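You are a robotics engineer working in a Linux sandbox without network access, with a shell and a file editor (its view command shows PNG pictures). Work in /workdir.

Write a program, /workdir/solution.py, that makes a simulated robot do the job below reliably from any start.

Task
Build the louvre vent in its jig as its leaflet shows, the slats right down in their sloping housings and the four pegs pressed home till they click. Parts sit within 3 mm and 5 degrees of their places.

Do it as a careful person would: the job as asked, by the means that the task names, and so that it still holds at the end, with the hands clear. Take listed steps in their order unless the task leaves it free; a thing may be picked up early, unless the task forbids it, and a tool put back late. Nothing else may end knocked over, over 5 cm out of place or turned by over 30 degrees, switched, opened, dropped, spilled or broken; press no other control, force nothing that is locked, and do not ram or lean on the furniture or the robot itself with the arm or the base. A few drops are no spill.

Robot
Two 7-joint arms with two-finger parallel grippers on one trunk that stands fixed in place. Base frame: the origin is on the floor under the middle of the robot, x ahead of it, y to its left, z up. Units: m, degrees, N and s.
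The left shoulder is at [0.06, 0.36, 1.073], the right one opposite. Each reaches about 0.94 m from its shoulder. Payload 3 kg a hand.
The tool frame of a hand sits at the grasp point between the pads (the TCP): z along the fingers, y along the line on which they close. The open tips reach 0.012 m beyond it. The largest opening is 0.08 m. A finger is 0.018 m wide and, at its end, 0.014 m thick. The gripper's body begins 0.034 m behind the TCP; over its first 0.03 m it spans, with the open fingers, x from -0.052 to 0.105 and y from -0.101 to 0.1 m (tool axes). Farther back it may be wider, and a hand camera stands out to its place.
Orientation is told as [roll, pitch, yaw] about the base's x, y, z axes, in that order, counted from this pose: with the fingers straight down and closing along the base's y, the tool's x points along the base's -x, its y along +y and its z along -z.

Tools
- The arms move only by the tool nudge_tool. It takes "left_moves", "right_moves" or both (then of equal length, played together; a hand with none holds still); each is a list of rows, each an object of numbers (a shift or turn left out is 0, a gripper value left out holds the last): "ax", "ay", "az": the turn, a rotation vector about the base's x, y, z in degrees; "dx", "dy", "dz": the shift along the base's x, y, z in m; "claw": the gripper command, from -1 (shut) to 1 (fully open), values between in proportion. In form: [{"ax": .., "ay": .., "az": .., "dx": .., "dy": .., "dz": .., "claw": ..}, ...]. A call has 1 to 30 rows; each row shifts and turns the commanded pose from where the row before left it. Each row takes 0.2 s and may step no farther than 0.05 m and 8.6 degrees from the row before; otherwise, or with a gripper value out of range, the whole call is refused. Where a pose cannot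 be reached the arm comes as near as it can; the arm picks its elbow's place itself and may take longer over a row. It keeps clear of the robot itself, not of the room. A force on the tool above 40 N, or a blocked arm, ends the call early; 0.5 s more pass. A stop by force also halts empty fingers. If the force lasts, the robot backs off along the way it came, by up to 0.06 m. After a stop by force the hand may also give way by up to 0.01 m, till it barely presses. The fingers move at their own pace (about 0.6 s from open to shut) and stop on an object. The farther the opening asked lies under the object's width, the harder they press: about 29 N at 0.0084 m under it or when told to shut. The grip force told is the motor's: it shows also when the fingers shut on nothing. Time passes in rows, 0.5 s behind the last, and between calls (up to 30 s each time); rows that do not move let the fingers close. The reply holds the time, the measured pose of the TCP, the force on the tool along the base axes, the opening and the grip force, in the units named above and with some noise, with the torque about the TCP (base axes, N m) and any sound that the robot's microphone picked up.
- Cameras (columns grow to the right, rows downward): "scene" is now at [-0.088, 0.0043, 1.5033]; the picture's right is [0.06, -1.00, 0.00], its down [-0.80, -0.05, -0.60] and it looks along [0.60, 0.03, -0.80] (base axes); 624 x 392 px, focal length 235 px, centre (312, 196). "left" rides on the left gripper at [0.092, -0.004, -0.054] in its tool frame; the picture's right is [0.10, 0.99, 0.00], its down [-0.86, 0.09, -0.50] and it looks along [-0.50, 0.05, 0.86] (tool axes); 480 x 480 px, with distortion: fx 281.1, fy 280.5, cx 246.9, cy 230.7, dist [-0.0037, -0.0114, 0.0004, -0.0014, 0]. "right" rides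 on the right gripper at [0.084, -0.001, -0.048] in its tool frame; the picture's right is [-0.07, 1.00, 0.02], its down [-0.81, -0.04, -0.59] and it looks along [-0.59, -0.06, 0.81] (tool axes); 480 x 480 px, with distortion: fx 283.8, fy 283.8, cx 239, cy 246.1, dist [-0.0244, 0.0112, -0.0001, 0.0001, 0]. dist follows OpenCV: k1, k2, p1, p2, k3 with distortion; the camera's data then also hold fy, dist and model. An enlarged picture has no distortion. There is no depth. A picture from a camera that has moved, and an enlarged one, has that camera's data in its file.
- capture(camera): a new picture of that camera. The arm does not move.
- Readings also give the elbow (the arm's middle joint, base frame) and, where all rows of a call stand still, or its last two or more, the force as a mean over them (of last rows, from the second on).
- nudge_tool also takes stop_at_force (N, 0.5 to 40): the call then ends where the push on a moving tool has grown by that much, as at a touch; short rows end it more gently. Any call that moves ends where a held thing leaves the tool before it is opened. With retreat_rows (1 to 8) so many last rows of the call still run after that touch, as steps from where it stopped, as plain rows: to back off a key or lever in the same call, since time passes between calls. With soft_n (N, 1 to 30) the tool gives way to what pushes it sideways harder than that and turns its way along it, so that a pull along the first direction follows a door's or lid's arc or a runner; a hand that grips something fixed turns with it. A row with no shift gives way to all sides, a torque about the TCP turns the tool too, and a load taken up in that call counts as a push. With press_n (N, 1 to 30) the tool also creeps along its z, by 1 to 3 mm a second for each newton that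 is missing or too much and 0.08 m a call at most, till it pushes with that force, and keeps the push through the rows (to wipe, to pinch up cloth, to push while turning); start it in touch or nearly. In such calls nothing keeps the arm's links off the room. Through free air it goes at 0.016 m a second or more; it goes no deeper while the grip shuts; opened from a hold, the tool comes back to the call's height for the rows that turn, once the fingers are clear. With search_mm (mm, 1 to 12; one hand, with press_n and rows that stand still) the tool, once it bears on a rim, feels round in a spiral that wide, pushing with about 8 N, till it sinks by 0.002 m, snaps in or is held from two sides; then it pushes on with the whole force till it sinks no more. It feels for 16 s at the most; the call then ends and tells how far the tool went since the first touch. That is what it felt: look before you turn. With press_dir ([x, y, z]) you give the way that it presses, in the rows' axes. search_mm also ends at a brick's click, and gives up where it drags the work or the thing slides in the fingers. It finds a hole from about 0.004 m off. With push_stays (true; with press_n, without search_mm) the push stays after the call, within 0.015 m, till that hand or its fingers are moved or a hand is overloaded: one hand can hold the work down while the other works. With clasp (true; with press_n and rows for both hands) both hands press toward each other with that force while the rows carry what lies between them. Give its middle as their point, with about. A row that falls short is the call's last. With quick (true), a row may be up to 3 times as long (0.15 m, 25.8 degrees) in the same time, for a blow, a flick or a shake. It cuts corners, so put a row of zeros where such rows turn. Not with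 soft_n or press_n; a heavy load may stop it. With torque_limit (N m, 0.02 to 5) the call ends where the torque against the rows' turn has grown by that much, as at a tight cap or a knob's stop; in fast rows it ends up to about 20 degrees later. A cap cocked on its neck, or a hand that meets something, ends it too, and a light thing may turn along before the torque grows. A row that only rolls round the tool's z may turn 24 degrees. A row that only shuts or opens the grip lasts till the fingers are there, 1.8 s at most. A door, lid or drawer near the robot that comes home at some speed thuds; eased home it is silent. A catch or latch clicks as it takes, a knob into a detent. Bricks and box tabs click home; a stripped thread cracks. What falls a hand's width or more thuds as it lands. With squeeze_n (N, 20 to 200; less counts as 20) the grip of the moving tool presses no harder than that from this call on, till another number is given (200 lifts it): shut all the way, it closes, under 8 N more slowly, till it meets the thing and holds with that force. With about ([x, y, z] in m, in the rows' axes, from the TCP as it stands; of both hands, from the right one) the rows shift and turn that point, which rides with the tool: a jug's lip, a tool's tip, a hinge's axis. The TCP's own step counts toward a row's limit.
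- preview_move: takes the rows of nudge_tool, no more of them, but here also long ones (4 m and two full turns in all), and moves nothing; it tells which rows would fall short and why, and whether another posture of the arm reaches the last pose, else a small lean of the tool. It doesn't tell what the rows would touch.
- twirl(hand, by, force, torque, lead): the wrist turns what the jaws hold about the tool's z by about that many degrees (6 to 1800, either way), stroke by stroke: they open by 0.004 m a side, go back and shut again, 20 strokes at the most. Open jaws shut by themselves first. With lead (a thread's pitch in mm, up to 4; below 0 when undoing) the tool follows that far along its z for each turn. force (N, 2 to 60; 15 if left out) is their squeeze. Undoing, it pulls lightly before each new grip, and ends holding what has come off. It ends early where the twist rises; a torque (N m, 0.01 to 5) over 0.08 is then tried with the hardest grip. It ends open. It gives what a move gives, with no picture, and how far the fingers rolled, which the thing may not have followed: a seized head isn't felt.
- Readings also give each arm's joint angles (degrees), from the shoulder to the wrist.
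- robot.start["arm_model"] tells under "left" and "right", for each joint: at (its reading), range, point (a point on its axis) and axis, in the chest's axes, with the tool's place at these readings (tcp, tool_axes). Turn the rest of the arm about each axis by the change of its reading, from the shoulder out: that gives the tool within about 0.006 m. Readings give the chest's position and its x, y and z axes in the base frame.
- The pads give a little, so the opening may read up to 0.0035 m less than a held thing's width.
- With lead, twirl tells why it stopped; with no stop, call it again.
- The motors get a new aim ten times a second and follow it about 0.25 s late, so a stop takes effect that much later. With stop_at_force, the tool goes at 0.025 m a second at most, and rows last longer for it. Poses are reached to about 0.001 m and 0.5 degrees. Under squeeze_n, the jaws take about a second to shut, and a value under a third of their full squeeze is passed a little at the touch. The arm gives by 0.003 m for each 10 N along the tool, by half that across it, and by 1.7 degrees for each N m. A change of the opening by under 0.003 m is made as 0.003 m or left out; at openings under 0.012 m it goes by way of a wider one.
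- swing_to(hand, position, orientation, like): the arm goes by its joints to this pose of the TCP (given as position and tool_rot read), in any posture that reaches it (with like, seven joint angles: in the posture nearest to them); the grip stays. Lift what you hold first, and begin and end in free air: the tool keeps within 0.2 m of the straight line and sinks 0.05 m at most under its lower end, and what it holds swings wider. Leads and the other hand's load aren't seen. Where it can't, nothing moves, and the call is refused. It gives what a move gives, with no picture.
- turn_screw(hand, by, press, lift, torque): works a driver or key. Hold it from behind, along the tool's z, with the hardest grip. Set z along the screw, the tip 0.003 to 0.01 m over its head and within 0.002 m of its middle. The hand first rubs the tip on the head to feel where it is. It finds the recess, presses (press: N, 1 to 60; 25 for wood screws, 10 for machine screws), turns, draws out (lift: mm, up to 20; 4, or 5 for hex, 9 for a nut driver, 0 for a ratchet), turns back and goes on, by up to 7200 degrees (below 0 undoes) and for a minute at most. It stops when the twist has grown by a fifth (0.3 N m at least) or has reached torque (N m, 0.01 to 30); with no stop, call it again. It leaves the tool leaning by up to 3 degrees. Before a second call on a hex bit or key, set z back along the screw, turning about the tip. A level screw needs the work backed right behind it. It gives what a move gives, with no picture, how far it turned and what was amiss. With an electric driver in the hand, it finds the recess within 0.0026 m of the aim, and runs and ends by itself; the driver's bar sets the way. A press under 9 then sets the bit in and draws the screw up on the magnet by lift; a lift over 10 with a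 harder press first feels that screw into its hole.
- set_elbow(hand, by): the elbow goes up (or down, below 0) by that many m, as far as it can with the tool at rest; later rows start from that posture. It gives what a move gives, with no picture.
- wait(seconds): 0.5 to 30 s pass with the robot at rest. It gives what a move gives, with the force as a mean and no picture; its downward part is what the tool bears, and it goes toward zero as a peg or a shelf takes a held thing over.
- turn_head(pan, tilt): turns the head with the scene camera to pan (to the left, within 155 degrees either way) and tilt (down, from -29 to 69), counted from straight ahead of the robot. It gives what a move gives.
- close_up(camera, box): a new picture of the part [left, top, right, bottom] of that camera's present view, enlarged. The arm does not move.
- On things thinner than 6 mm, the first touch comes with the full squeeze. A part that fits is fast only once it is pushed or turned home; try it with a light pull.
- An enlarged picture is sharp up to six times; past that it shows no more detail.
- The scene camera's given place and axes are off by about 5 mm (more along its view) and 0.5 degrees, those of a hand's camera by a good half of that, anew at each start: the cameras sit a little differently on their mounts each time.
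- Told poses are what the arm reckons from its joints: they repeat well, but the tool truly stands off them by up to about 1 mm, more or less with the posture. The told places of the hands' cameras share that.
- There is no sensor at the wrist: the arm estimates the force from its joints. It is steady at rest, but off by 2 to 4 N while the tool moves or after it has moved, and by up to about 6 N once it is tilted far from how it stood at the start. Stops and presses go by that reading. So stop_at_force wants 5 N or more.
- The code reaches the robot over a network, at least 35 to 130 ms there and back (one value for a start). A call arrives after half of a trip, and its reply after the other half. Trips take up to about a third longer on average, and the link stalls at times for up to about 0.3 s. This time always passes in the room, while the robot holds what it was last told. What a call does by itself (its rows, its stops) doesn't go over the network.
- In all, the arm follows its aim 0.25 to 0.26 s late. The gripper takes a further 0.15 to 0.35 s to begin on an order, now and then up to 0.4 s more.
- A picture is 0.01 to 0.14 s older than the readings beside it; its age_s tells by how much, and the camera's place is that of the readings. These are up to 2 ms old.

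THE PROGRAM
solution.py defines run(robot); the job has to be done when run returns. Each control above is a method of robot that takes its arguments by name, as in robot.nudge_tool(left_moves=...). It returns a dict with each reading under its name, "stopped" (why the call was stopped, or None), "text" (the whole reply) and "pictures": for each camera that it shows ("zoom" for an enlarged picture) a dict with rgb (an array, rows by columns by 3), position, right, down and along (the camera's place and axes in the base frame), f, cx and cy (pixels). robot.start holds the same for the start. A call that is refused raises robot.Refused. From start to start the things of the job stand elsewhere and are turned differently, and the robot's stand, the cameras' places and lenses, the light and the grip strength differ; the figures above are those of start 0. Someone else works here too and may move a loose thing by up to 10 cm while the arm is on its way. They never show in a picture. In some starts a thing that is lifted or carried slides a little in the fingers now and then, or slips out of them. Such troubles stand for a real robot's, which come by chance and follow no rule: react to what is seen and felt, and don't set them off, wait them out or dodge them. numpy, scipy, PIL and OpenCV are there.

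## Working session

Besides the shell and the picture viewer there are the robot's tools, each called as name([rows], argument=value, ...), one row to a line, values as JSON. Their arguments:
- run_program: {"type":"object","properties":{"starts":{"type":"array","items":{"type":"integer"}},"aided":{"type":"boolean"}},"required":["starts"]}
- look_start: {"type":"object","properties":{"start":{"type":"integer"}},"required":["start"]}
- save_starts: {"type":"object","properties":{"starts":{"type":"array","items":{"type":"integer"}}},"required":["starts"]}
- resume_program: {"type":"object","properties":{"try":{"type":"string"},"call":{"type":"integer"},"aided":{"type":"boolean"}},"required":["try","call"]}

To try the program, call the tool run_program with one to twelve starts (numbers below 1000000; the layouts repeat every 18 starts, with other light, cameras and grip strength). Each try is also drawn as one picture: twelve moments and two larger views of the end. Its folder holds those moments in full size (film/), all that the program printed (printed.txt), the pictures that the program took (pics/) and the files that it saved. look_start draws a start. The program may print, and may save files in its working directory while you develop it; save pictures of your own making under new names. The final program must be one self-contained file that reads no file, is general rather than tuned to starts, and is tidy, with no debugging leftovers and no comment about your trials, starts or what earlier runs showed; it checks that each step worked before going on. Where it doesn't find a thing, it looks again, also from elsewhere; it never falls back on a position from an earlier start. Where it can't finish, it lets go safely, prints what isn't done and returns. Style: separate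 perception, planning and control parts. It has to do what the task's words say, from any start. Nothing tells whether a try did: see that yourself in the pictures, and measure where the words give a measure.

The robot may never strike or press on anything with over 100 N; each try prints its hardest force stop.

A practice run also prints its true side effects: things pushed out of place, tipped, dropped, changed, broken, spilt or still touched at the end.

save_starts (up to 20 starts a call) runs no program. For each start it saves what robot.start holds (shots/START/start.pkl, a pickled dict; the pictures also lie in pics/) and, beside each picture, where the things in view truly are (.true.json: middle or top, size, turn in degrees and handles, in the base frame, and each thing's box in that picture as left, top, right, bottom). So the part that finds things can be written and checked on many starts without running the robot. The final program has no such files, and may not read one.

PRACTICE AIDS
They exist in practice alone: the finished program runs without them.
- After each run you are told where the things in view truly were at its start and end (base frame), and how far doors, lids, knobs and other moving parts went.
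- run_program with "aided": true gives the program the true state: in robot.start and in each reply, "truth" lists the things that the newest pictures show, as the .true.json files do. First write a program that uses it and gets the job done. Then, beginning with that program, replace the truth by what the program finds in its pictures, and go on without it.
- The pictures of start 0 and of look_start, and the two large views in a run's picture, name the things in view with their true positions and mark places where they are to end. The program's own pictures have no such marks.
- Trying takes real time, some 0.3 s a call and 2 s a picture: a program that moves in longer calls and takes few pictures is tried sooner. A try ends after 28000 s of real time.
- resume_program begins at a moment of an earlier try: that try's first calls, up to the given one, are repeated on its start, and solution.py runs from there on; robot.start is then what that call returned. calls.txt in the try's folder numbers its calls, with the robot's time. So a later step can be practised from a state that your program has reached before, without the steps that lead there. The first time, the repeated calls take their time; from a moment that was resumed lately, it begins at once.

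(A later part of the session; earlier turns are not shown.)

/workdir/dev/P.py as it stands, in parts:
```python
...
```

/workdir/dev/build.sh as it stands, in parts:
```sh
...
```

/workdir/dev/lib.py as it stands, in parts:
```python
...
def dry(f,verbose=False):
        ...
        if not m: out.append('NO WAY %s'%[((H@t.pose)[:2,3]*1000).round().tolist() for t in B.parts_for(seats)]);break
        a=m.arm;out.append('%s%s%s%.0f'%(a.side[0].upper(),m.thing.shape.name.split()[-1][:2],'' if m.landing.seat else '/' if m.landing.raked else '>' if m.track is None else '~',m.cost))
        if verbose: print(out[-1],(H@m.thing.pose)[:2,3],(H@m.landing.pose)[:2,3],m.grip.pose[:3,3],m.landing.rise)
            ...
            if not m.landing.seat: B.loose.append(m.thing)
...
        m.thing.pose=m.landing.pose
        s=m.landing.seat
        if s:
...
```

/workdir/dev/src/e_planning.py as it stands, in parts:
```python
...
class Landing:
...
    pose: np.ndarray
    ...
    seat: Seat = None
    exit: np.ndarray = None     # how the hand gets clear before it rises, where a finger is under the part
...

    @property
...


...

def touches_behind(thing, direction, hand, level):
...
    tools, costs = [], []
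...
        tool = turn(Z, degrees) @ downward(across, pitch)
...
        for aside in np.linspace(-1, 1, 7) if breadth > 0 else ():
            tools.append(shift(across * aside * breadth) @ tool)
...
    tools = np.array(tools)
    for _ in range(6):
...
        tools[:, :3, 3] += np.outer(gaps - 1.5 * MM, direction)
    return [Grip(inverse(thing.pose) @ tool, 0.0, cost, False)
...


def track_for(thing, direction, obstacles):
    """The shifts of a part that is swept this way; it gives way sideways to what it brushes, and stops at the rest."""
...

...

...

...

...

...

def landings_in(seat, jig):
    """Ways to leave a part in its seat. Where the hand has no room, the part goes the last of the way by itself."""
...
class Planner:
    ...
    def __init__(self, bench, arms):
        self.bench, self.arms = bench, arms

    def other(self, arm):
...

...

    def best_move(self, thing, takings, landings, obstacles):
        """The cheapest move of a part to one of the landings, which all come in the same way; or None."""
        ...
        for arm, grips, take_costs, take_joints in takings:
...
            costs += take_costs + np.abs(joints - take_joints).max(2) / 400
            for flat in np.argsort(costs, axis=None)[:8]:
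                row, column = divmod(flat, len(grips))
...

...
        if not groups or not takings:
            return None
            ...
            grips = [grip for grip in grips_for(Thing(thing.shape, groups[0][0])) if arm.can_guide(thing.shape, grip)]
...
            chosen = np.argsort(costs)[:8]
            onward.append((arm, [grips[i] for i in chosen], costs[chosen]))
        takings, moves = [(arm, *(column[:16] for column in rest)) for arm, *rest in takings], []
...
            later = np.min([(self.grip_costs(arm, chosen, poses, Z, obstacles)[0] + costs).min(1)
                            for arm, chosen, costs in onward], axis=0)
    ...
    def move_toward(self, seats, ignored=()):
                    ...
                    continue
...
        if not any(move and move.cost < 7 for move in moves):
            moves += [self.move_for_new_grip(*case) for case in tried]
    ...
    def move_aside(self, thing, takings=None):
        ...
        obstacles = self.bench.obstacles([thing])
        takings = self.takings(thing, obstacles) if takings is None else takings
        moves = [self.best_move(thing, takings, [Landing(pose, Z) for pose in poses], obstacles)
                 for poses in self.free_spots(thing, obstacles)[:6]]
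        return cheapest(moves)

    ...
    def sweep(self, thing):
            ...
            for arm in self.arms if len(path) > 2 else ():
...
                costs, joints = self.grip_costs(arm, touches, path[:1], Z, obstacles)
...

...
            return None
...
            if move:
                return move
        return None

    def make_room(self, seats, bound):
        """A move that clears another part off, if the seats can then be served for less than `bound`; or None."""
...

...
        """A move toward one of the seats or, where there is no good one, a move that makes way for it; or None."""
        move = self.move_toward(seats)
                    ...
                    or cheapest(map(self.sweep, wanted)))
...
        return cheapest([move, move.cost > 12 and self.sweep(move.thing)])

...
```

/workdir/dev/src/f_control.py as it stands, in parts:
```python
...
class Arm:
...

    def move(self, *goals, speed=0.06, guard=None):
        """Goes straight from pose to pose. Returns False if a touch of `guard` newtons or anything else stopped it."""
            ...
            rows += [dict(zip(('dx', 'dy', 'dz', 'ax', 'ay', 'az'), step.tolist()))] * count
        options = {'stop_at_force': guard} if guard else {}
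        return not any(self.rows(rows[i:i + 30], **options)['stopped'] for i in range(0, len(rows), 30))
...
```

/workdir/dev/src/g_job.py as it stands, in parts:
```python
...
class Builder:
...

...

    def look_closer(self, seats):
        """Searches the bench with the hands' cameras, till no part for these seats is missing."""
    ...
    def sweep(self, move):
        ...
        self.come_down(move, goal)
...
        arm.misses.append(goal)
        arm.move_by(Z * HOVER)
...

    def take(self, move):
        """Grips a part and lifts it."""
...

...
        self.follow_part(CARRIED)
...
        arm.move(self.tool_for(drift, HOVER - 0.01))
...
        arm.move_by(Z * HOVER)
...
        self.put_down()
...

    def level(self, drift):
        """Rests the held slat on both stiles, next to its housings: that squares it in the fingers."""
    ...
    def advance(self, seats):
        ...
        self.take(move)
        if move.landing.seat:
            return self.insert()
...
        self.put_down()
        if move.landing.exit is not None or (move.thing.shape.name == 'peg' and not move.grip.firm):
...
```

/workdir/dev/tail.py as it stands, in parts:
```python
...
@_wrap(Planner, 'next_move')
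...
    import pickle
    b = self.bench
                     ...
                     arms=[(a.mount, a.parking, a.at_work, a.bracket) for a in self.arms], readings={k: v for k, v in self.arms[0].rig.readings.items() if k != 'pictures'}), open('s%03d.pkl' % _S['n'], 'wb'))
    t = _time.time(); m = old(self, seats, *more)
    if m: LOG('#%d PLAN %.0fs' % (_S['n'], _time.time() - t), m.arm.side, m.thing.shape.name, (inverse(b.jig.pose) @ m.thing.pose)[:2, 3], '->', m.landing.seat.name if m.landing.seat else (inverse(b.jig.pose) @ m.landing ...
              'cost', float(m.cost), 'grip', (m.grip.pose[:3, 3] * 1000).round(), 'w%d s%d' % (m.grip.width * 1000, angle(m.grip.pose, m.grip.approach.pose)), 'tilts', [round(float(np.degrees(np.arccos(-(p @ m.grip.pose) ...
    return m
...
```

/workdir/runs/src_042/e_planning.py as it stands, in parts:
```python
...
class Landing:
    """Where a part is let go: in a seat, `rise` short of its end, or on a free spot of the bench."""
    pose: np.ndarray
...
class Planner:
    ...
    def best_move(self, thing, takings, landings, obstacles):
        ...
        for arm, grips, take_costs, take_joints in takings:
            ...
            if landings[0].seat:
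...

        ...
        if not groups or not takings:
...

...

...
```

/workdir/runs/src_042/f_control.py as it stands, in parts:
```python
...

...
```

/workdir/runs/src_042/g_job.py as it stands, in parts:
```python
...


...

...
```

```bash
cd /workdir/dev && W=200 ./L 7 'RES|none|HARD'
```

```text
/workdir/runs/042_start7
RES 0 17 30 6 pull dz -0.07 -5.37 [-0.7 -1.3 5.1] None [-0.3 1 4.7] went 30.7 peg 3.1 -1.37 turn 1.44
RES 0 -5 30 6 pull dz 0.56 -4.64 [0.4 -1.6 5.3] None [-0.7 -0.5 1.1] went 30.75 peg 2.36 -1.21 turn 0.69
RES 0 -17 30 6 pull dz 0.4 -7.8 [0.3 0.3 6.1] None [1.9 0.3 2.7] went 29.71 peg 1.43 -1.43 turn 0.83
RES 30 17 30 6 pull dz -0.23 -5.33 [0.1 0.1 6.6] None [0.8 3.7 6.8] went 29.4 peg 9.21 -3.23 turn 0.05
RES 30 -5 30 6 pull dz 0.7 2.1 [-3.8 -3.1 4.5] None [-4.5 -7.2 7.4] went 28.72 peg 15.02 -1.77 turn -15.17
RES 60 17 30 6 pull dz -0.05 -4.65 [-5 -4.1 5.9] None [-28.5 -16.6 9.6] went 20.03 peg 7.63 -3.95 turn 6.81
RES 60 -5 30 6 pull dz 0.49 1.29 [-4.1 -2.9 6.2] None [-7.9 -6.4 6.6] went 29.13 peg 21.02 1.74 turn -1.07
RES 90 17 30 6 push dz -0.34 -1.14 [-0.6 0.5 5.8] None [-13.5 2.1 7.8] went 26.72 peg -14 -2.47 turn 11.92
RES 90 -5 30 6 push dz 0.86 -8.34 [-0.7 -0.3 5.8] None [-1.4 -1.5 2] went 30.37 peg -2 -0.16 turn 1.56
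RES 0 17 30 10 pull dz -0.07 -5.37 [-0.7 -1.4 14.1] None [0.5 2 6.8] went 30.52 peg 2.83 -1.29 turn 0.14
```

```bash
cd /workdir/dev && cp -r src ../runs/src_042 && python3 - <<'E'
from ed import *
# --- finger sweeps: plain again
between('def touches_behind(','def track_for(','''def touches_behind(thing, direction, hand, level):
    """Ways to set the shut fingertips just behind a part, to push it this way."""
    across, behind = np.cross(Z, direction), thing.pose[:3, 3] - direction * (thing.shape.half.max() + 0.03)
    tools, costs = [], []
    for degrees, pitch in itertools.product(range(0, 360, 15), (*PITCHES, 44)):
        tool = turn(Z, degrees) @ downward(across, pitch)
        tool = shift(behind) @ tool @ shift(-low_point(tool))
        tool[2, 3] = level + 1.3 * MM + np.abs(tool[2, :3]) @ (9 * MM, 0, TIP)
        breadth = np.abs(across @ tool[:3, :2]) @ (9 * MM - abs(pitch) / 6 * MM, 14 * MM) - 2 * MM
        for aside in np.linspace(-1, 1, 7) if breadth > 0 else ():
            tools.append(shift(across * aside * breadth) @ tool)
            costs.append((pitch / 40) ** 2 + 2 * aside ** 2 + 3 * abs(np.sin(np.radians(2 * degrees))))
    tools = np.array(tools)
    for _ in range(6):
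        gaps = hand.gaps(tools, thing.solid)
        tools[:, :3, 3] += np.outer(gaps - 1.5 * MM, direction)
    return [Grip(inverse(thing.pose) @ tool, 0.0, cost, False)
            for tool, cost, gap in zip(tools, costs, gaps) if 0 < gap < 5 * MM]


''')
rep("touches = list(touches_on(thing) if thing.fallen else touches_behind(thing, direction, arm.hand(0), level))","touches = touches_behind(thing, direction, arm.hand(0), level)")
rep("""        if move.thing.fallen:
            arm.press(DRAG_FORCE, 1.0)
        force = {'press': DRAG_FORCE} if move.thing.fallen else {'guard': 10}
        arm.move(*shifted(goal, move.track + Z * (arm.pose - goal)[2, 3]), speed=0.015, **force)
""","""        arm.move(*shifted(goal, move.track + Z * (arm.pose - goal)[2, 3]), speed=0.015, guard=10)
""")
rep("DRAG_FORCE = 8\n","")
rep("speed=0.06, guard=None, press=None):","speed=0.06, guard=None):")
rep("{'stop_at_force': guard} if guard else {'press_n': press} if press else {}","{'stop_at_force': guard} if guard else {}")

# --- raking with a peg
rep('''    """Where a part is let go: in a seat, `rise` short of its end, or on a free spot of the bench."""''',
    '''    """Where a part is brought: into a seat, `rise` short of its end; to a free spot; or behind a peg, to rake it."""''')
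rep('''where a finger is under the part
''','''where a finger is under the part
    raked: Thing = None
    stroke: np.ndarray = None
''')
rep('def landings_in(seat, jig):','''class Raking:
    """Foresees how a lying peg gives way to the tip of another one, which is drawn along the bench."""

    STEP, STEPS, RADIUS, RANGE = 2 * MM, 36, 3.6 * MM, 140

    def __init__(self, peg, jig, obstacles, shoulders):
        self.peg, u = peg, peg.shape.unit
        axis = unit(peg.pose[:3, 2] * (1, 1, 0))
        self.ground = shift(peg.pose[:3, 3] + (axis * 6 - Z * 5.9) * u) @ turn(Z, heading(axis))
        side = np.r_[-25 + 1j, -24 + 2.7j, np.arange(-22, 11, 2) + 4j, np.arange(11, 24, 2) + 7j, 25 + np.arange(1, 6, 2) * 1j]
        self.outline, self.spine = (np.r_[side, side.conj()] - 6) * u, np.array([-24, -10, 4, 14]) * u
        span = np.arange(-self.RANGE, self.RANGE + 1) * MM
        points = apply(self.ground, np.stack(np.meshgrid(span, span, 4 * MM, indexing='ij'), -1)[:, :, 0])
        self.room = obstacles.near(self.ground[:3, 3], 0.14).distance_to(points)
        self.slope = np.exp(1j * np.arctan2(*np.gradient(self.room)[::-1]))
        reach = np.linalg.norm((points[:, :, None] - shoulders)[..., :2], axis=-1).min(-1)
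        inside = apply(inverse(jig), points)[..., 1] - FRONT
        self.trouble = np.maximum(0, reach - 0.74) + 2 * np.maximum(0, 0.035 - self.room) + 5 * np.maximum(0, 0.05 - inside)

    def at(self, field, spots):
        """A map's values at spots of the bench, which are complex numbers counted from the peg's centre of weight."""
        return field[tuple(np.clip(np.rint(v / MM).astype(int) + self.RANGE, 0, 2 * self.RANGE) for v in (spots.real, spots.imag))]

    def follow(self, starts, directions, friction, rolling):
        """For each step (rows) of each stroke: how awkwardly the peg then lies. It is infinite once the stroke jams."""
        centre, axis, troubles = np.zeros_like(starts), np.ones_like(starts), []
        for step in range(1, self.STEPS + 1):
            tip = starts + directions * step * self.STEP
            for by_tip in (True, False) * 3 + (True,):
                points = centre[:, None] + axis[:, None] * self.outline
                gaps = np.abs(points - tip[:, None]) - self.RADIUS if by_tip else self.at(self.room, points) + MM
                point, depth = points[np.arange(len(points)), gaps.argmin(1)], np.maximum(0, -gaps.min(1))
                normal = np.exp(1j * np.angle(point - tip)) if by_tip else self.at(self.slope, point)
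                force = normal * np.exp(1j * by_tip * np.clip(np.angle(directions / normal), -friction, friction))
                lever, apex = point - centre, -axis * 0.06
                slide = (lever.conj() * force).imag / 0.017 ** 2
                roll = ((lever - apex).conj() * force).imag / 0.06 ** 2 * rolling
                motion, spin = force - 1j * roll * apex, slide + roll
                amount = depth / np.maximum(0.3, ((motion + 1j * spin * lever) / normal).real)
                centre, axis = centre + amount * motion, axis * np.exp(1j * amount * spin)
            jammed = (depth > 0.7 * MM) | (self.at(self.room, tip) < self.RADIUS + 1.5 * MM)
            troubles.append(np.where(jammed, np.inf, self.at(self.trouble, centre[:, None] + axis[:, None] * self.spine).mean(1)))
        return np.where(np.logical_or.accumulate(np.isinf(troubles)), np.inf, troubles)

    def strokes(self):
        """Strokes that help whether the peg slides or rolls, best first: (gain, start, shift)."""
        spots = np.add.outer(np.arange(-42, 30, 2), np.arange(-16, 17, 2) * 1j).ravel() * MM
        gaps = np.abs(spots[:, None] - self.outline).min(1) - self.RADIUS
        spots = spots[(gaps > 3 * MM) & (gaps < 5 * MM) & (np.abs(spots - 0.012) > 0.007)]
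        starts, directions = (v.ravel() for v in np.meshgrid(spots, np.exp(1j * np.radians(np.arange(0, 360, 10)))))
        troubles = np.mean([self.follow(starts + 1j * directions * aside * MM, directions, *model) for aside, *model
                            in ((0.8, 0.5, 0), (-0.8, 0.5, 3), (-0.8, 0.3, 0), (0.8, 0.3, 3))], axis=0)
        gains = self.at(self.trouble, self.spine + 0j).mean() - troubles - np.arange(self.STEPS)[:, None] * self.STEP / 10
        for i in np.argsort(-gains.max(0)):
            start, stroke = starts[i], directions[i] * (gains[:, i].argmax() + 1) * self.STEP
            if gains[:, i].max() > 4 * MM:
                yield (gains[:, i].max(), apply(self.ground, (start.real, start.imag, 1.5 * MM)),
                       self.ground[:3, :2] @ (stroke.real, stroke.imag))

    def landings(self, obstacles):
        """For each stroke, the poses in which the raking peg can begin it: upright, or leaning a little."""
        shape = self.peg.shape
        leans = [(0, X)] + [(18, turn(Z, degrees)[:3, 1]) for degrees in (135, 180, 225)]
        stances = np.array([turn(axis, lean) @ turn(Z, degrees) @ shift(Z * shape.half[2])
                            for lean, axis in leans for degrees in range(0, 360, 20)])
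        for gain, start, stroke in self.strokes():
            poses = shift(start) @ stances
            gaps = np.min([shape.core.gaps(shift(step) @ poses, obstacles, 4 * MM)
                           for step in (Z * 0.02, *np.linspace(0, stroke, 5))], axis=0)
            landings = [Landing(pose, Z, 20 * (1 - pose[2, 2]) - 500 * gap - 200 * gain, raked=self.peg, stroke=stroke)
                        for pose, gap in zip(poses, gaps) if gap > MM]
            if landings:
                yield landings


def landings_in(seat, jig):''')
rep('''    def best_move(self, thing, takings, landings, obstacles):''','''    def landing_costs(self, arm, shape, grips, landings, obstacles):
        """`grip_costs` for landings that differ only in the part's pose."""
        first, poses = landings[0], np.array([landing.pose for landing in landings])
        costs, joints = self.grip_costs(arm, grips, poses, first.way, obstacles)
        for share in (0.3, 0.65, 1) if first.raked and np.isfinite(costs).any() else ():
            costs = np.maximum(costs, self.grip_costs(arm, grips, shift(first.stroke * share) @ poses, Z, obstacles)[0])
        if first.seat:
            costs[:, [not arm.can_guide(shape, grip) for grip in grips]] = np.inf
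        return costs + [[landing.cost] for landing in landings], joints

    def best_move(self, thing, takings, landings, obstacles):''')
rep('''            costs, joints = self.grip_costs(arm, grips, [landing.pose for landing in landings], way, obstacles)
            costs += take_costs + np.abs(joints - take_joints).max(2) / 400 + [[landing.cost] for landing in landings]
            if landings[0].seat:
                costs[:, [not arm.can_guide(thing.shape, grip) for grip in grips]] = np.inf
''','''            costs, joints = self.landing_costs(arm, thing.shape, grips, landings, obstacles)
            costs += take_costs + np.abs(joints - take_joints).max(2) / 400
''')
rep('''    def move_for_new_grip(self, thing, takings, seat, obstacles):
        """The cheapest move to a free spot from which the part can then be brought into the seat; or None."""
        groups, landings = self.free_spots(thing, obstacles), landings_in(seat, self.bench.jig.pose)
''','''    def move_for_new_grip(self, thing, takings, landings, obstacles):
        """The cheapest move to a free spot from which the part can then be guided to one of the landings; or None."""
        groups = self.free_spots(thing, obstacles)
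''')
rep('''            costs, _ = self.grip_costs(arm, grips, [landing.pose for landing in landings], landings[0].way, obstacles)
            costs = (costs + [[landing.cost] for landing in landings]).min(0) + [g.cost for g in grips]
''','''            costs = self.landing_costs(arm, thing.shape, grips, landings, obstacles)[0].min(0) + [g.cost for g in grips]
''')
rep('''        takings, moves = [(arm, *(column[:16] for column in rest)) for arm, *rest in takings], []
        for poses in groups:
''','''        takings, moves = [(arm, *(column[:16] for column in rest)) for arm, *rest in takings], []
        for poses in groups if any(np.isfinite(costs[0]) for *_, costs in onward) else ():
''')
rep('''                takings = self.takings(thing, obstacles)
                tried.append((thing, takings, fitting[0], obstacles))
                moves.append(self.best_move(thing, takings, landings_in(fitting[0], self.bench.jig.pose), obstacles))
''','''                landings = landings_in(fitting[0], self.bench.jig.pose)
                tried.append((thing, self.takings(thing, obstacles), landings, obstacles))
                moves.append(self.best_move(*tried[-1]))
''')
rep('''    def make_room(self, seats, bound):''','''    def rake(self, peg, others):
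        """A move that rakes one of the other pegs nearer with this one, if none of them is easy to take; or None."""
        bench, shoulders = self.bench, np.array([arm.kinematics.shoulder for arm in self.arms])
        if any(self.hardship(other, bench.obstacles([peg, other])) < 7 for other in others):
            return None
        for other in (other for other in others if abs(other.pose[2, 2]) < 0.3):
            obstacles = bench.obstacles([peg])
            around = bench.obstacles([peg, other])
            choices = list(itertools.islice(Raking(other, bench.jig.pose, around + peg.solid, shoulders).landings(around), 90))
            choices = choices[:10] + choices[10::4]
            takings = self.takings_with(grips_for(peg), peg, obstacles)
            move = cheapest(itertools.islice(filter(None, (self.best_move(peg, takings, landings, obstacles)
                                                           for landings in choices)), 6))
            for landings in choices:
                move = move or self.move_for_new_grip(peg, takings, landings, obstacles)
            if move:
                return move
        return None

    def make_room(self, seats, bound):''')
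rep('''    def next_move(self, seats):
''','''    def next_move(self, seats, may_rake=True):
''')
rep('''        if move.cost > 10 and move.thing.shape.name != 'peg':
            return self.make_room(seats, move.cost - 3) or move
''','''        if move.thing.shape.name != 'peg':
            return move.cost > 10 and self.make_room(seats, move.cost - 3) or move
        if move.landing.seat and may_rake:
            return self.rake(move.thing, [t for t in self.bench.parts_for(seats) if t is not move.thing]) or move
''')
rep('''    def level(self, drift):''','''    def rake(self):
        """Pushes a peg along the bench with the tip of the held one, which is then put back."""
        move, arm, landing = self.move, self.move.arm, self.move.landing
        self.bring(arm, move.over_landing)
        self.follow_part(CARRIED)
        cover = arm.fingers() + move.thing.shape.solid.moved(arm.pose @ self.held)
        seen = self.bench.check(arm.look(landing.raked.solid.grown(0.025).corners()), landing.raked, cover, 3)
        drift = shift((seen.pose - landing.raked.pose)[:3, 3] * (1, 1, 0) * (seen.score > 0.6))
        arm.move(self.tool_for(drift, HOVER - 0.01))
        arm.move(self.tool_for(drift, 0), guard=7)
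        if distance(arm.pose, self.tool_for(drift, 0)) < 3 * MM:
            arm.move(shift(landing.stroke) @ self.tool_for(drift, 0), speed=0.015, guard=9)
        arm.misses.append(self.tool_for(drift, 0))
        arm.move_by(Z * HOVER)
        move.landing, move.over_landing = Landing(move.thing.pose, Z), move.over_part
        self.put_down()
        self.find_again(landing.raked, landing.raked.pose[:3, 3] + landing.stroke)

    def level(self, drift):''')
rep('''        self.bench.loose.remove(move.thing)
        self.look_over(move.landing.pose[:3, 3])

    def take''','''        self.find_again(move.thing, move.landing.pose[:3, 3])

    def take''')
rep('''            self.bench.loose.remove(move.thing)
            self.look_over(move.landing.pose[:3, 3])
''','''            self.find_again(move.thing, move.landing.pose[:3, 3])
''')
rep('''    def look_closer(self, seats):''','''    def find_again(self, thing, target):
        """Looks for a loose part that has come to lie somewhere near a point, and then all over the bench."""
        self.bench.loose.remove(thing)
        self.look_over(target)
        self.look_closer([seat for seat in self.bench.open_seats() if seat.shape is thing.shape])

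    def look_closer(self, seats):''')
rep('''            return self.insert()
        self.put_down()
''','''            return self.insert()
        if move.landing.raked:
            return self.rake()
        self.put_down()
''')
rep("def _(old, self, seats):\n    import pickle","def _(old, self, seats, *more):\n    import pickle")
rep("m = old(self, seats)","m = old(self, seats, *more)")
rep("'rise', round(m.landing.rise * 1000))","'rise', round(m.landing.rise * 1000), *(['RAKE', (inverse(b.jig.pose) @ m.landing.raked.pose)[:2, 3] * 1000, m.landing.stroke @ b.jig.pose[:3, :2] * 1000] if m.landing.raked else []))")
s=open('lib.py').read()
s=s.replace("'' if m.landing.seat else '>' if","'' if m.landing.seat else '/' if m.landing.raked else '>' if")
s=s.replace("        m.thing.pose=m.landing.pose\n","        if m.landing.raked: m.landing.raked.pose=shift(m.landing.stroke-unit(m.landing.stroke)*.005)@m.landing.raked.pose;continue\n        m.thing.pose=m.landing.pose\n")
open('lib.py','w').write(s)
E
cat > /tmp/k.py <<'E'
def pegstate(L,keep=2):
    b=state(first(newest(L)));B=b.bench;P=b.planner;R=b.rig.readings
    for a in b.arms: a.parking=P.parking(a);R[a.side+'_joint angles']=a.parking;a.at_work=False
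    for s in B.seats[:12-keep]: s.thing=Thing(s.shape,B.jig.pose@s.pose);s.done=True
    pegs=sorted([t for t in B.loose if t.shape.name=='peg'],key=lambda t:-min(np.linalg.norm(t.pose[:3,3]-a.kinematics.shoulder) for a in b.arms))
    B.loose=pegs;return b
E
cat /tmp/k.py >> lib.py
cat > /tmp/k.py <<'E'
ims=[]
for L in (12,14,11,7,5,4):
    b=pegstate(L);B=b.bench;P=b.planner;H=inverse(B.jig.pose);far=B.loose[0];sh=far.shape
    B.loose=[far,Thing(sh,B.jig.pose@shift((-.1,-.17,0))@turn(Z,180)@sh.rests[0])]
    t=time.time();m=P.next_move(B.open_seats())
    print(L,'%.0fs'%(time.time()-t),'hard %.1f'%P.hardship(far,B.obstacles([far])),m.arm.side,'%.1f'%m.cost,m.landing.seat is not None,m.landing.stroke,m.over_landing.round(),(H@m.landing.pose)[:3,3])
    ex=[]
    if m.landing.raked: ex=[sh.solid[[1]].moved(shift(k*m.landing.stroke)@m.landing.pose) for k in (0,.5,1)]+[m.arm.hand(.014)[6:-1].moved(m.landing.pose@m.grip.pose)]
    ims.append(zoomplot(b,1800,ex,x=(.10,.40),y=(-.24,.02)))
sheet(ims,3)
E
./R < /tmp/k.py
```

```text
12 2s hard 5.8 left 2.1 True None [ 39.  66. -13.  62. -42.  99. -46.] [ 0.071 -0.092  0.061]
14 12s hard 205.8 right -12.9 False [-0.07  -0.018  0.   ] [ 10.  69.  18.  63.  11.  11. -39.] [ 0.291 -0.137  0.026]
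11 14s hard 206.9 left 0.1 False [-0.051  0.051  0.   ] [ 15.  69.  12.  55.  23.  32. -86.] [ 0.264 -0.076  0.024]
7 12s hard 209.0 right 9.5 False [-0.008  0.014  0.   ] [ 28.  73.  -6.  56.   5.   4. -22.] [ 0.277 -0.083  0.026]
5 11s hard 204.2 left -5.2 False [-0.06 -0.04  0.  ] [ 25.  66.  -4.  60.  44.  19. -80.] [ 0.299 -0.135  0.026]
4 12s hard 199.4 right -13.2 False [-0.059 -0.041  0.   ] [  8.  63.  21.  69.  32.  22. -74.] [ 0.275 -0.131  0.026]
```

View /workdir/pics/a.png

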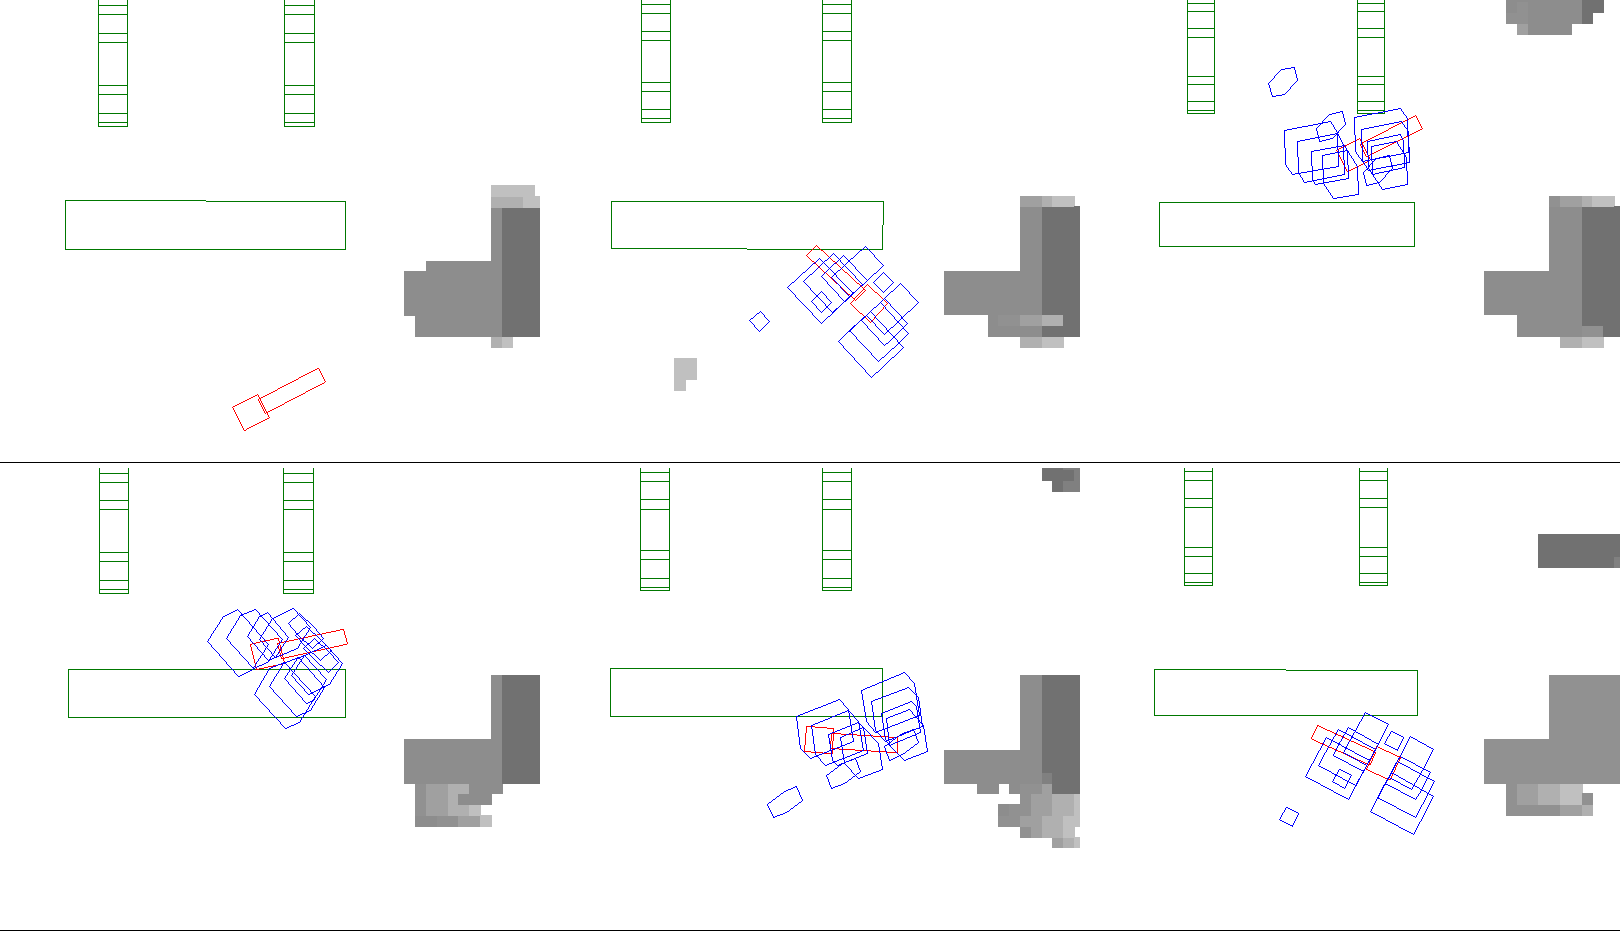

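```bash
cd /workdir/dev && python3 - <<'E'
from ed import *
rep("def next_move(self, seats, may_rake=True):","def next_move(self, seats):")
rep("if move.landing.seat and may_rake:","if move.landing.seat:")
rep("        self.bench, self.arms = bench, arms\n","        self.bench, self.arms, self.rakes_left = bench, arms, 8\n")
rep("        if any(self.hardship(other, bench.obstacles([peg, other])) < 7 for other in others):","        if not self.rakes_left or any(self.hardship(other, bench.obstacles([peg, other])) < 7 for other in others):")
rep("""            if move:
                return move
        return None

    def make_room""","""            if move:
                self.rakes_left -= 1
                return move
        return None

    def make_room""")
E
grep PLAN ../runs/029_start5/log.txt | grep peg | cut -c1-90 | head -6; ./RS 029_start7 605
```

```text
#472 PLAN 9s right peg [0.17, -0.18] -> back right peg cost 4.03 grip [-7.0, -0.0, 23.0] w
#489 PLAN 9s right peg [0.17, -0.16] -> back right peg cost 3.96 grip [-7.0, -0.0, 23.0] w
#528 PLAN 15s right peg [0.25, -0.17] -> [0.16, -0.17] cost 7.26 grip [-11.0, -3.0, 9.0] w
#555 PLAN 9s left peg [0.16, -0.17] -> back left peg cost 2.82 grip [-7.0, 0.0, 19.0] w14 
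#596 PLAN 9s left peg [0.32, -0.03] -> [0.04, -0.17] cost 8.56 grip [-10.0, 0.0, 21.0] w14
#619 PLAN 6s right peg [0.03, -0.16] -> front right peg cost 1.75 grip [-7.0, -0.0, 19.0] 
2547 ../solution.py
call 605
```

resume_program(try="029_start7", call=605, aided=true)

```text
start 7: the program ran to its end; ended at 1379 s after 240 calls; force stops 0; side effects: none; picture: runs/043_start7/film.png
truly, at the start (base frame, m): left stile middle [0.453, 0.109, 0.735], turned 168.0 degrees; lapped rail middle [0.363, -0.067, 0.735], turned -32.0 degrees; right stile middle [0.341, 0.161, 0.735], turned 177.0 degrees; lapped rail middle [0.662, -0.083, 0.735], turned 178.0 degrees; cedar slat middle [0.816, 0.061, 0.739], turned -2.0 degrees; cedar slat middle [0.818, 0.123, 0.739], turned -4.0 degrees; cedar slat middle [0.819, 0.149, 0.739], turned -2.0 degrees; cedar slat middle [0.821, 0.193, 0.739], turned -2.0 degrees; oak peg middle [0.682, -0.037, 0.721], turned -107.0 degrees; oak peg middle [0.742, -0.032, 0.721], turned 89.0 degrees; oak peg middle [0.812, -0.075, 0.721], turned -91.0 degrees; oak peg middle [0.867, 0.016, 0.721], turned -54.0 degrees; louvre vent leaflet middle [0.61, 0.323, 0.85], turned -2.0 degrees; manifold leaflet middle [0.618, 0.546, 0.85], turned 178.0 degrees; brass bathroom bolt middle [0.925, -0.044, 0.737], turned -14.0 degrees
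truly, at the end (base frame, m): left stile middle [0.532, 0.107, 0.748], turned -2.0 degrees; lapped rail middle [0.6, 0.013, 0.747], turned -2.0 degrees; right stile middle [0.673, 0.102, 0.747], turned -2.0 degrees; lapped rail middle [0.606, 0.196, 0.747], turned 178.0 degrees; cedar slat middle [0.605, 0.155, 0.75], turned -2.0 degrees; cedar slat middle [0.602, 0.087, 0.75], turned -2.0 degrees; cedar slat middle [0.604, 0.121, 0.75], turned -2.0 degrees; cedar slat middle [0.601, 0.053, 0.75], turned -2.0 degrees; oak peg middle [0.671, 0.011, 0.757], turned 77.0 degrees; oak peg middle [0.535, 0.198, 0.757], turned -136.0 degrees; oak peg middle [0.676, 0.193, 0.757], turned -81.0 degrees; oak peg middle [0.53, 0.016, 0.757], turned -14.0 degrees; louvre vent leaflet middle [0.61, 0.323, 0.85], turned -2.0 degrees; brass bathroom bolt middle [0.925, -0.044, 0.737], turned -14.0 degrees; brass thumbturn middle [0.941, 0.157, 0.736], turned -9.0 degrees
left 0
```

```bash
cd /workdir/dev && W=200 ./L 7 
```

```text
/workdir/runs/043_start7
#612 take_in 0s missing {}
#612 PLAN 12s right peg [-0.08 -0.17] -> [0.28 -0.08] cost 8.2 grip [-8 0 25] w14 s0 tilts [42 47] rise 0 RAKE [266.38 -79.3] [-6.1 14.79]
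 #621 take 0.91 [-0.3 0 -1.3 -0.2 0 0] gap 13.3
   #638 nudge_tool row 6 (right hand): F changed by as much as was asked; the  []
#644 take_in 3s missing {'peg': 1}
#647 take_in 4s missing {'peg': 1}
#654 take_in 4s missing {}
#654 PLAN 11s left peg [-0.08 -0.17] -> [-0.18 -0.17] cost 3.51 grip [-7 0 19] w14 s0 tilts [15 15] rise 0
 #663 take 0.91 [0.3 0.1 1.3 0.2 0 0] gap 13.3
   #669 nudge_tool row 6 (left hand): F changed by as much as was asked; the c []
#671 PLAN 12s left peg [-0.18 -0.17] -> [0.29 -0.06] cost 1.7 grip [-8 0 25] w14 s0 tilts [42 41] rise 0 RAKE [263.26 -70.79] [-14.74 -6.23]
 #681 take 0.93 [-0.2 1.4 -1.5 -1.3 0 0.1] gap 13.3
   #698 nudge_tool row 7 (left hand): F changed by as much as was asked; the c []
#704 take_in 3s missing {}
#704 PLAN 12s right peg [-0.18 -0.17] -> [0.25 -0.08] cost 3.18 grip [-8 0 25] w14 s0 tilts [42 41] rise 0 RAKE [253.34 -71.44] [-11.58 3.16]
   #706 swing off [-42 51 59 154 -4 -10 98] [-42 51 63 154 14 -10 83]
 #714 take 0.93 [-0.3 -1.5 -0.6 0.1 0 0] gap 12.9
   #726 swing off [-42 51 59 154 -4 -10 98] [-42 51 61 154 5 -9 90]
#737 take_in 4s missing {}
#737 PLAN 17s left peg [-0.18 -0.17] -> [0.26 -0.08] cost -7.32 grip [-8 0 21] w14 s0 tilts [42 35] rise 0 RAKE [250.06 -66.74] [-58.77 38.03]
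 #748 take 0.91 [0.2 2.4 0.4 -0.4 0 0] gap 12.9
   #764 nudge_tool row 6 (left hand): F changed by as much as was asked; the c []
#770 take_in 4s missing {}
#770 PLAN 0s left peg [-0.18 -0.17] -> front right peg cost 1.72 grip [-8 0 21] w14 s0 tilts [42 43] rise 18
 #779 take 0.92 [-0.1 -1.7 -0.3 1.4 0 -0.1] gap 12.9
 #783 sight [92 93 92] [50] drift [0.2 -0.1 -0.5] at [0.5 -0.1 43.9 -0.1 -0.6 0.3] F [1 -2 1]
 #787 sight [89 90 90] [73] drift [-0.3 -0.6 -0.8] at [-0.5 -0.5 22.6 0 0.1 -0.5] F [2 -2 1]
 #791 sight [79 83] [74] drift [-0.1 -0.9 -0.8] at [0.3 0.5 5.4 0 0 -0.1] F [-1 -2 6]
 #798 inspect front right peg [66 79] out 18.19 [0 0.4 18.2 0.2 -0.1 0]
  pressed 11.78 [-1.7 0.1 13.4] 0
   #803 ['heard: snap']
  pressed 1.48 [-7.7 5.2 31] 1
 #807 inspect front right peg [58 86] out 0.67 [0.2 0.1 0.7 0 0.5 0]
front right peg felt 1.5 seen 0.7
#807 PLAN 0s left peg [0.24 -0.04] -> front left peg cost 2.59 grip [-7 0 19] w14 s0 tilts [15 69] rise 18
 #816 take 0.9 [0 0 -0.1 0.1 0.1 0] gap 13.3
 #820 sight [] [63] drift [0.6 -0.1 0.6] at [-0.3 0.7 42.7 0 0.2 -0.1] F [-1 -3 2]
 #824 sight [] [61] drift [0.4 0.1 0.4] at [0.5 -0.2 23 0.1 -0.2 0] F [0 -3 1]
 #828 sight [] [63] drift [0.4 0 0.4] at [0.4 0.1 4.9 0.1 0.1 0] F [-1 -3 4]
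 #836 inspect front left peg [66 86] out 17.49 [-1 -0.3 17.5 0.7 -1.7 0]
  pressed 8.17 [-2 1.3 14.1] 0
   #841 ['heard: snap']
  pressed 0.87 [-8 2.7 29.7] 1
 #845 inspect front left peg [68 88] out 0.47 [-0.2 -0.1 0.5 0 0.1 0]
front left peg felt 0.9 seen 0.5
```

```bash
cd /workdir/dev && ./build.sh
```

```text
2523 ../solution.py
```

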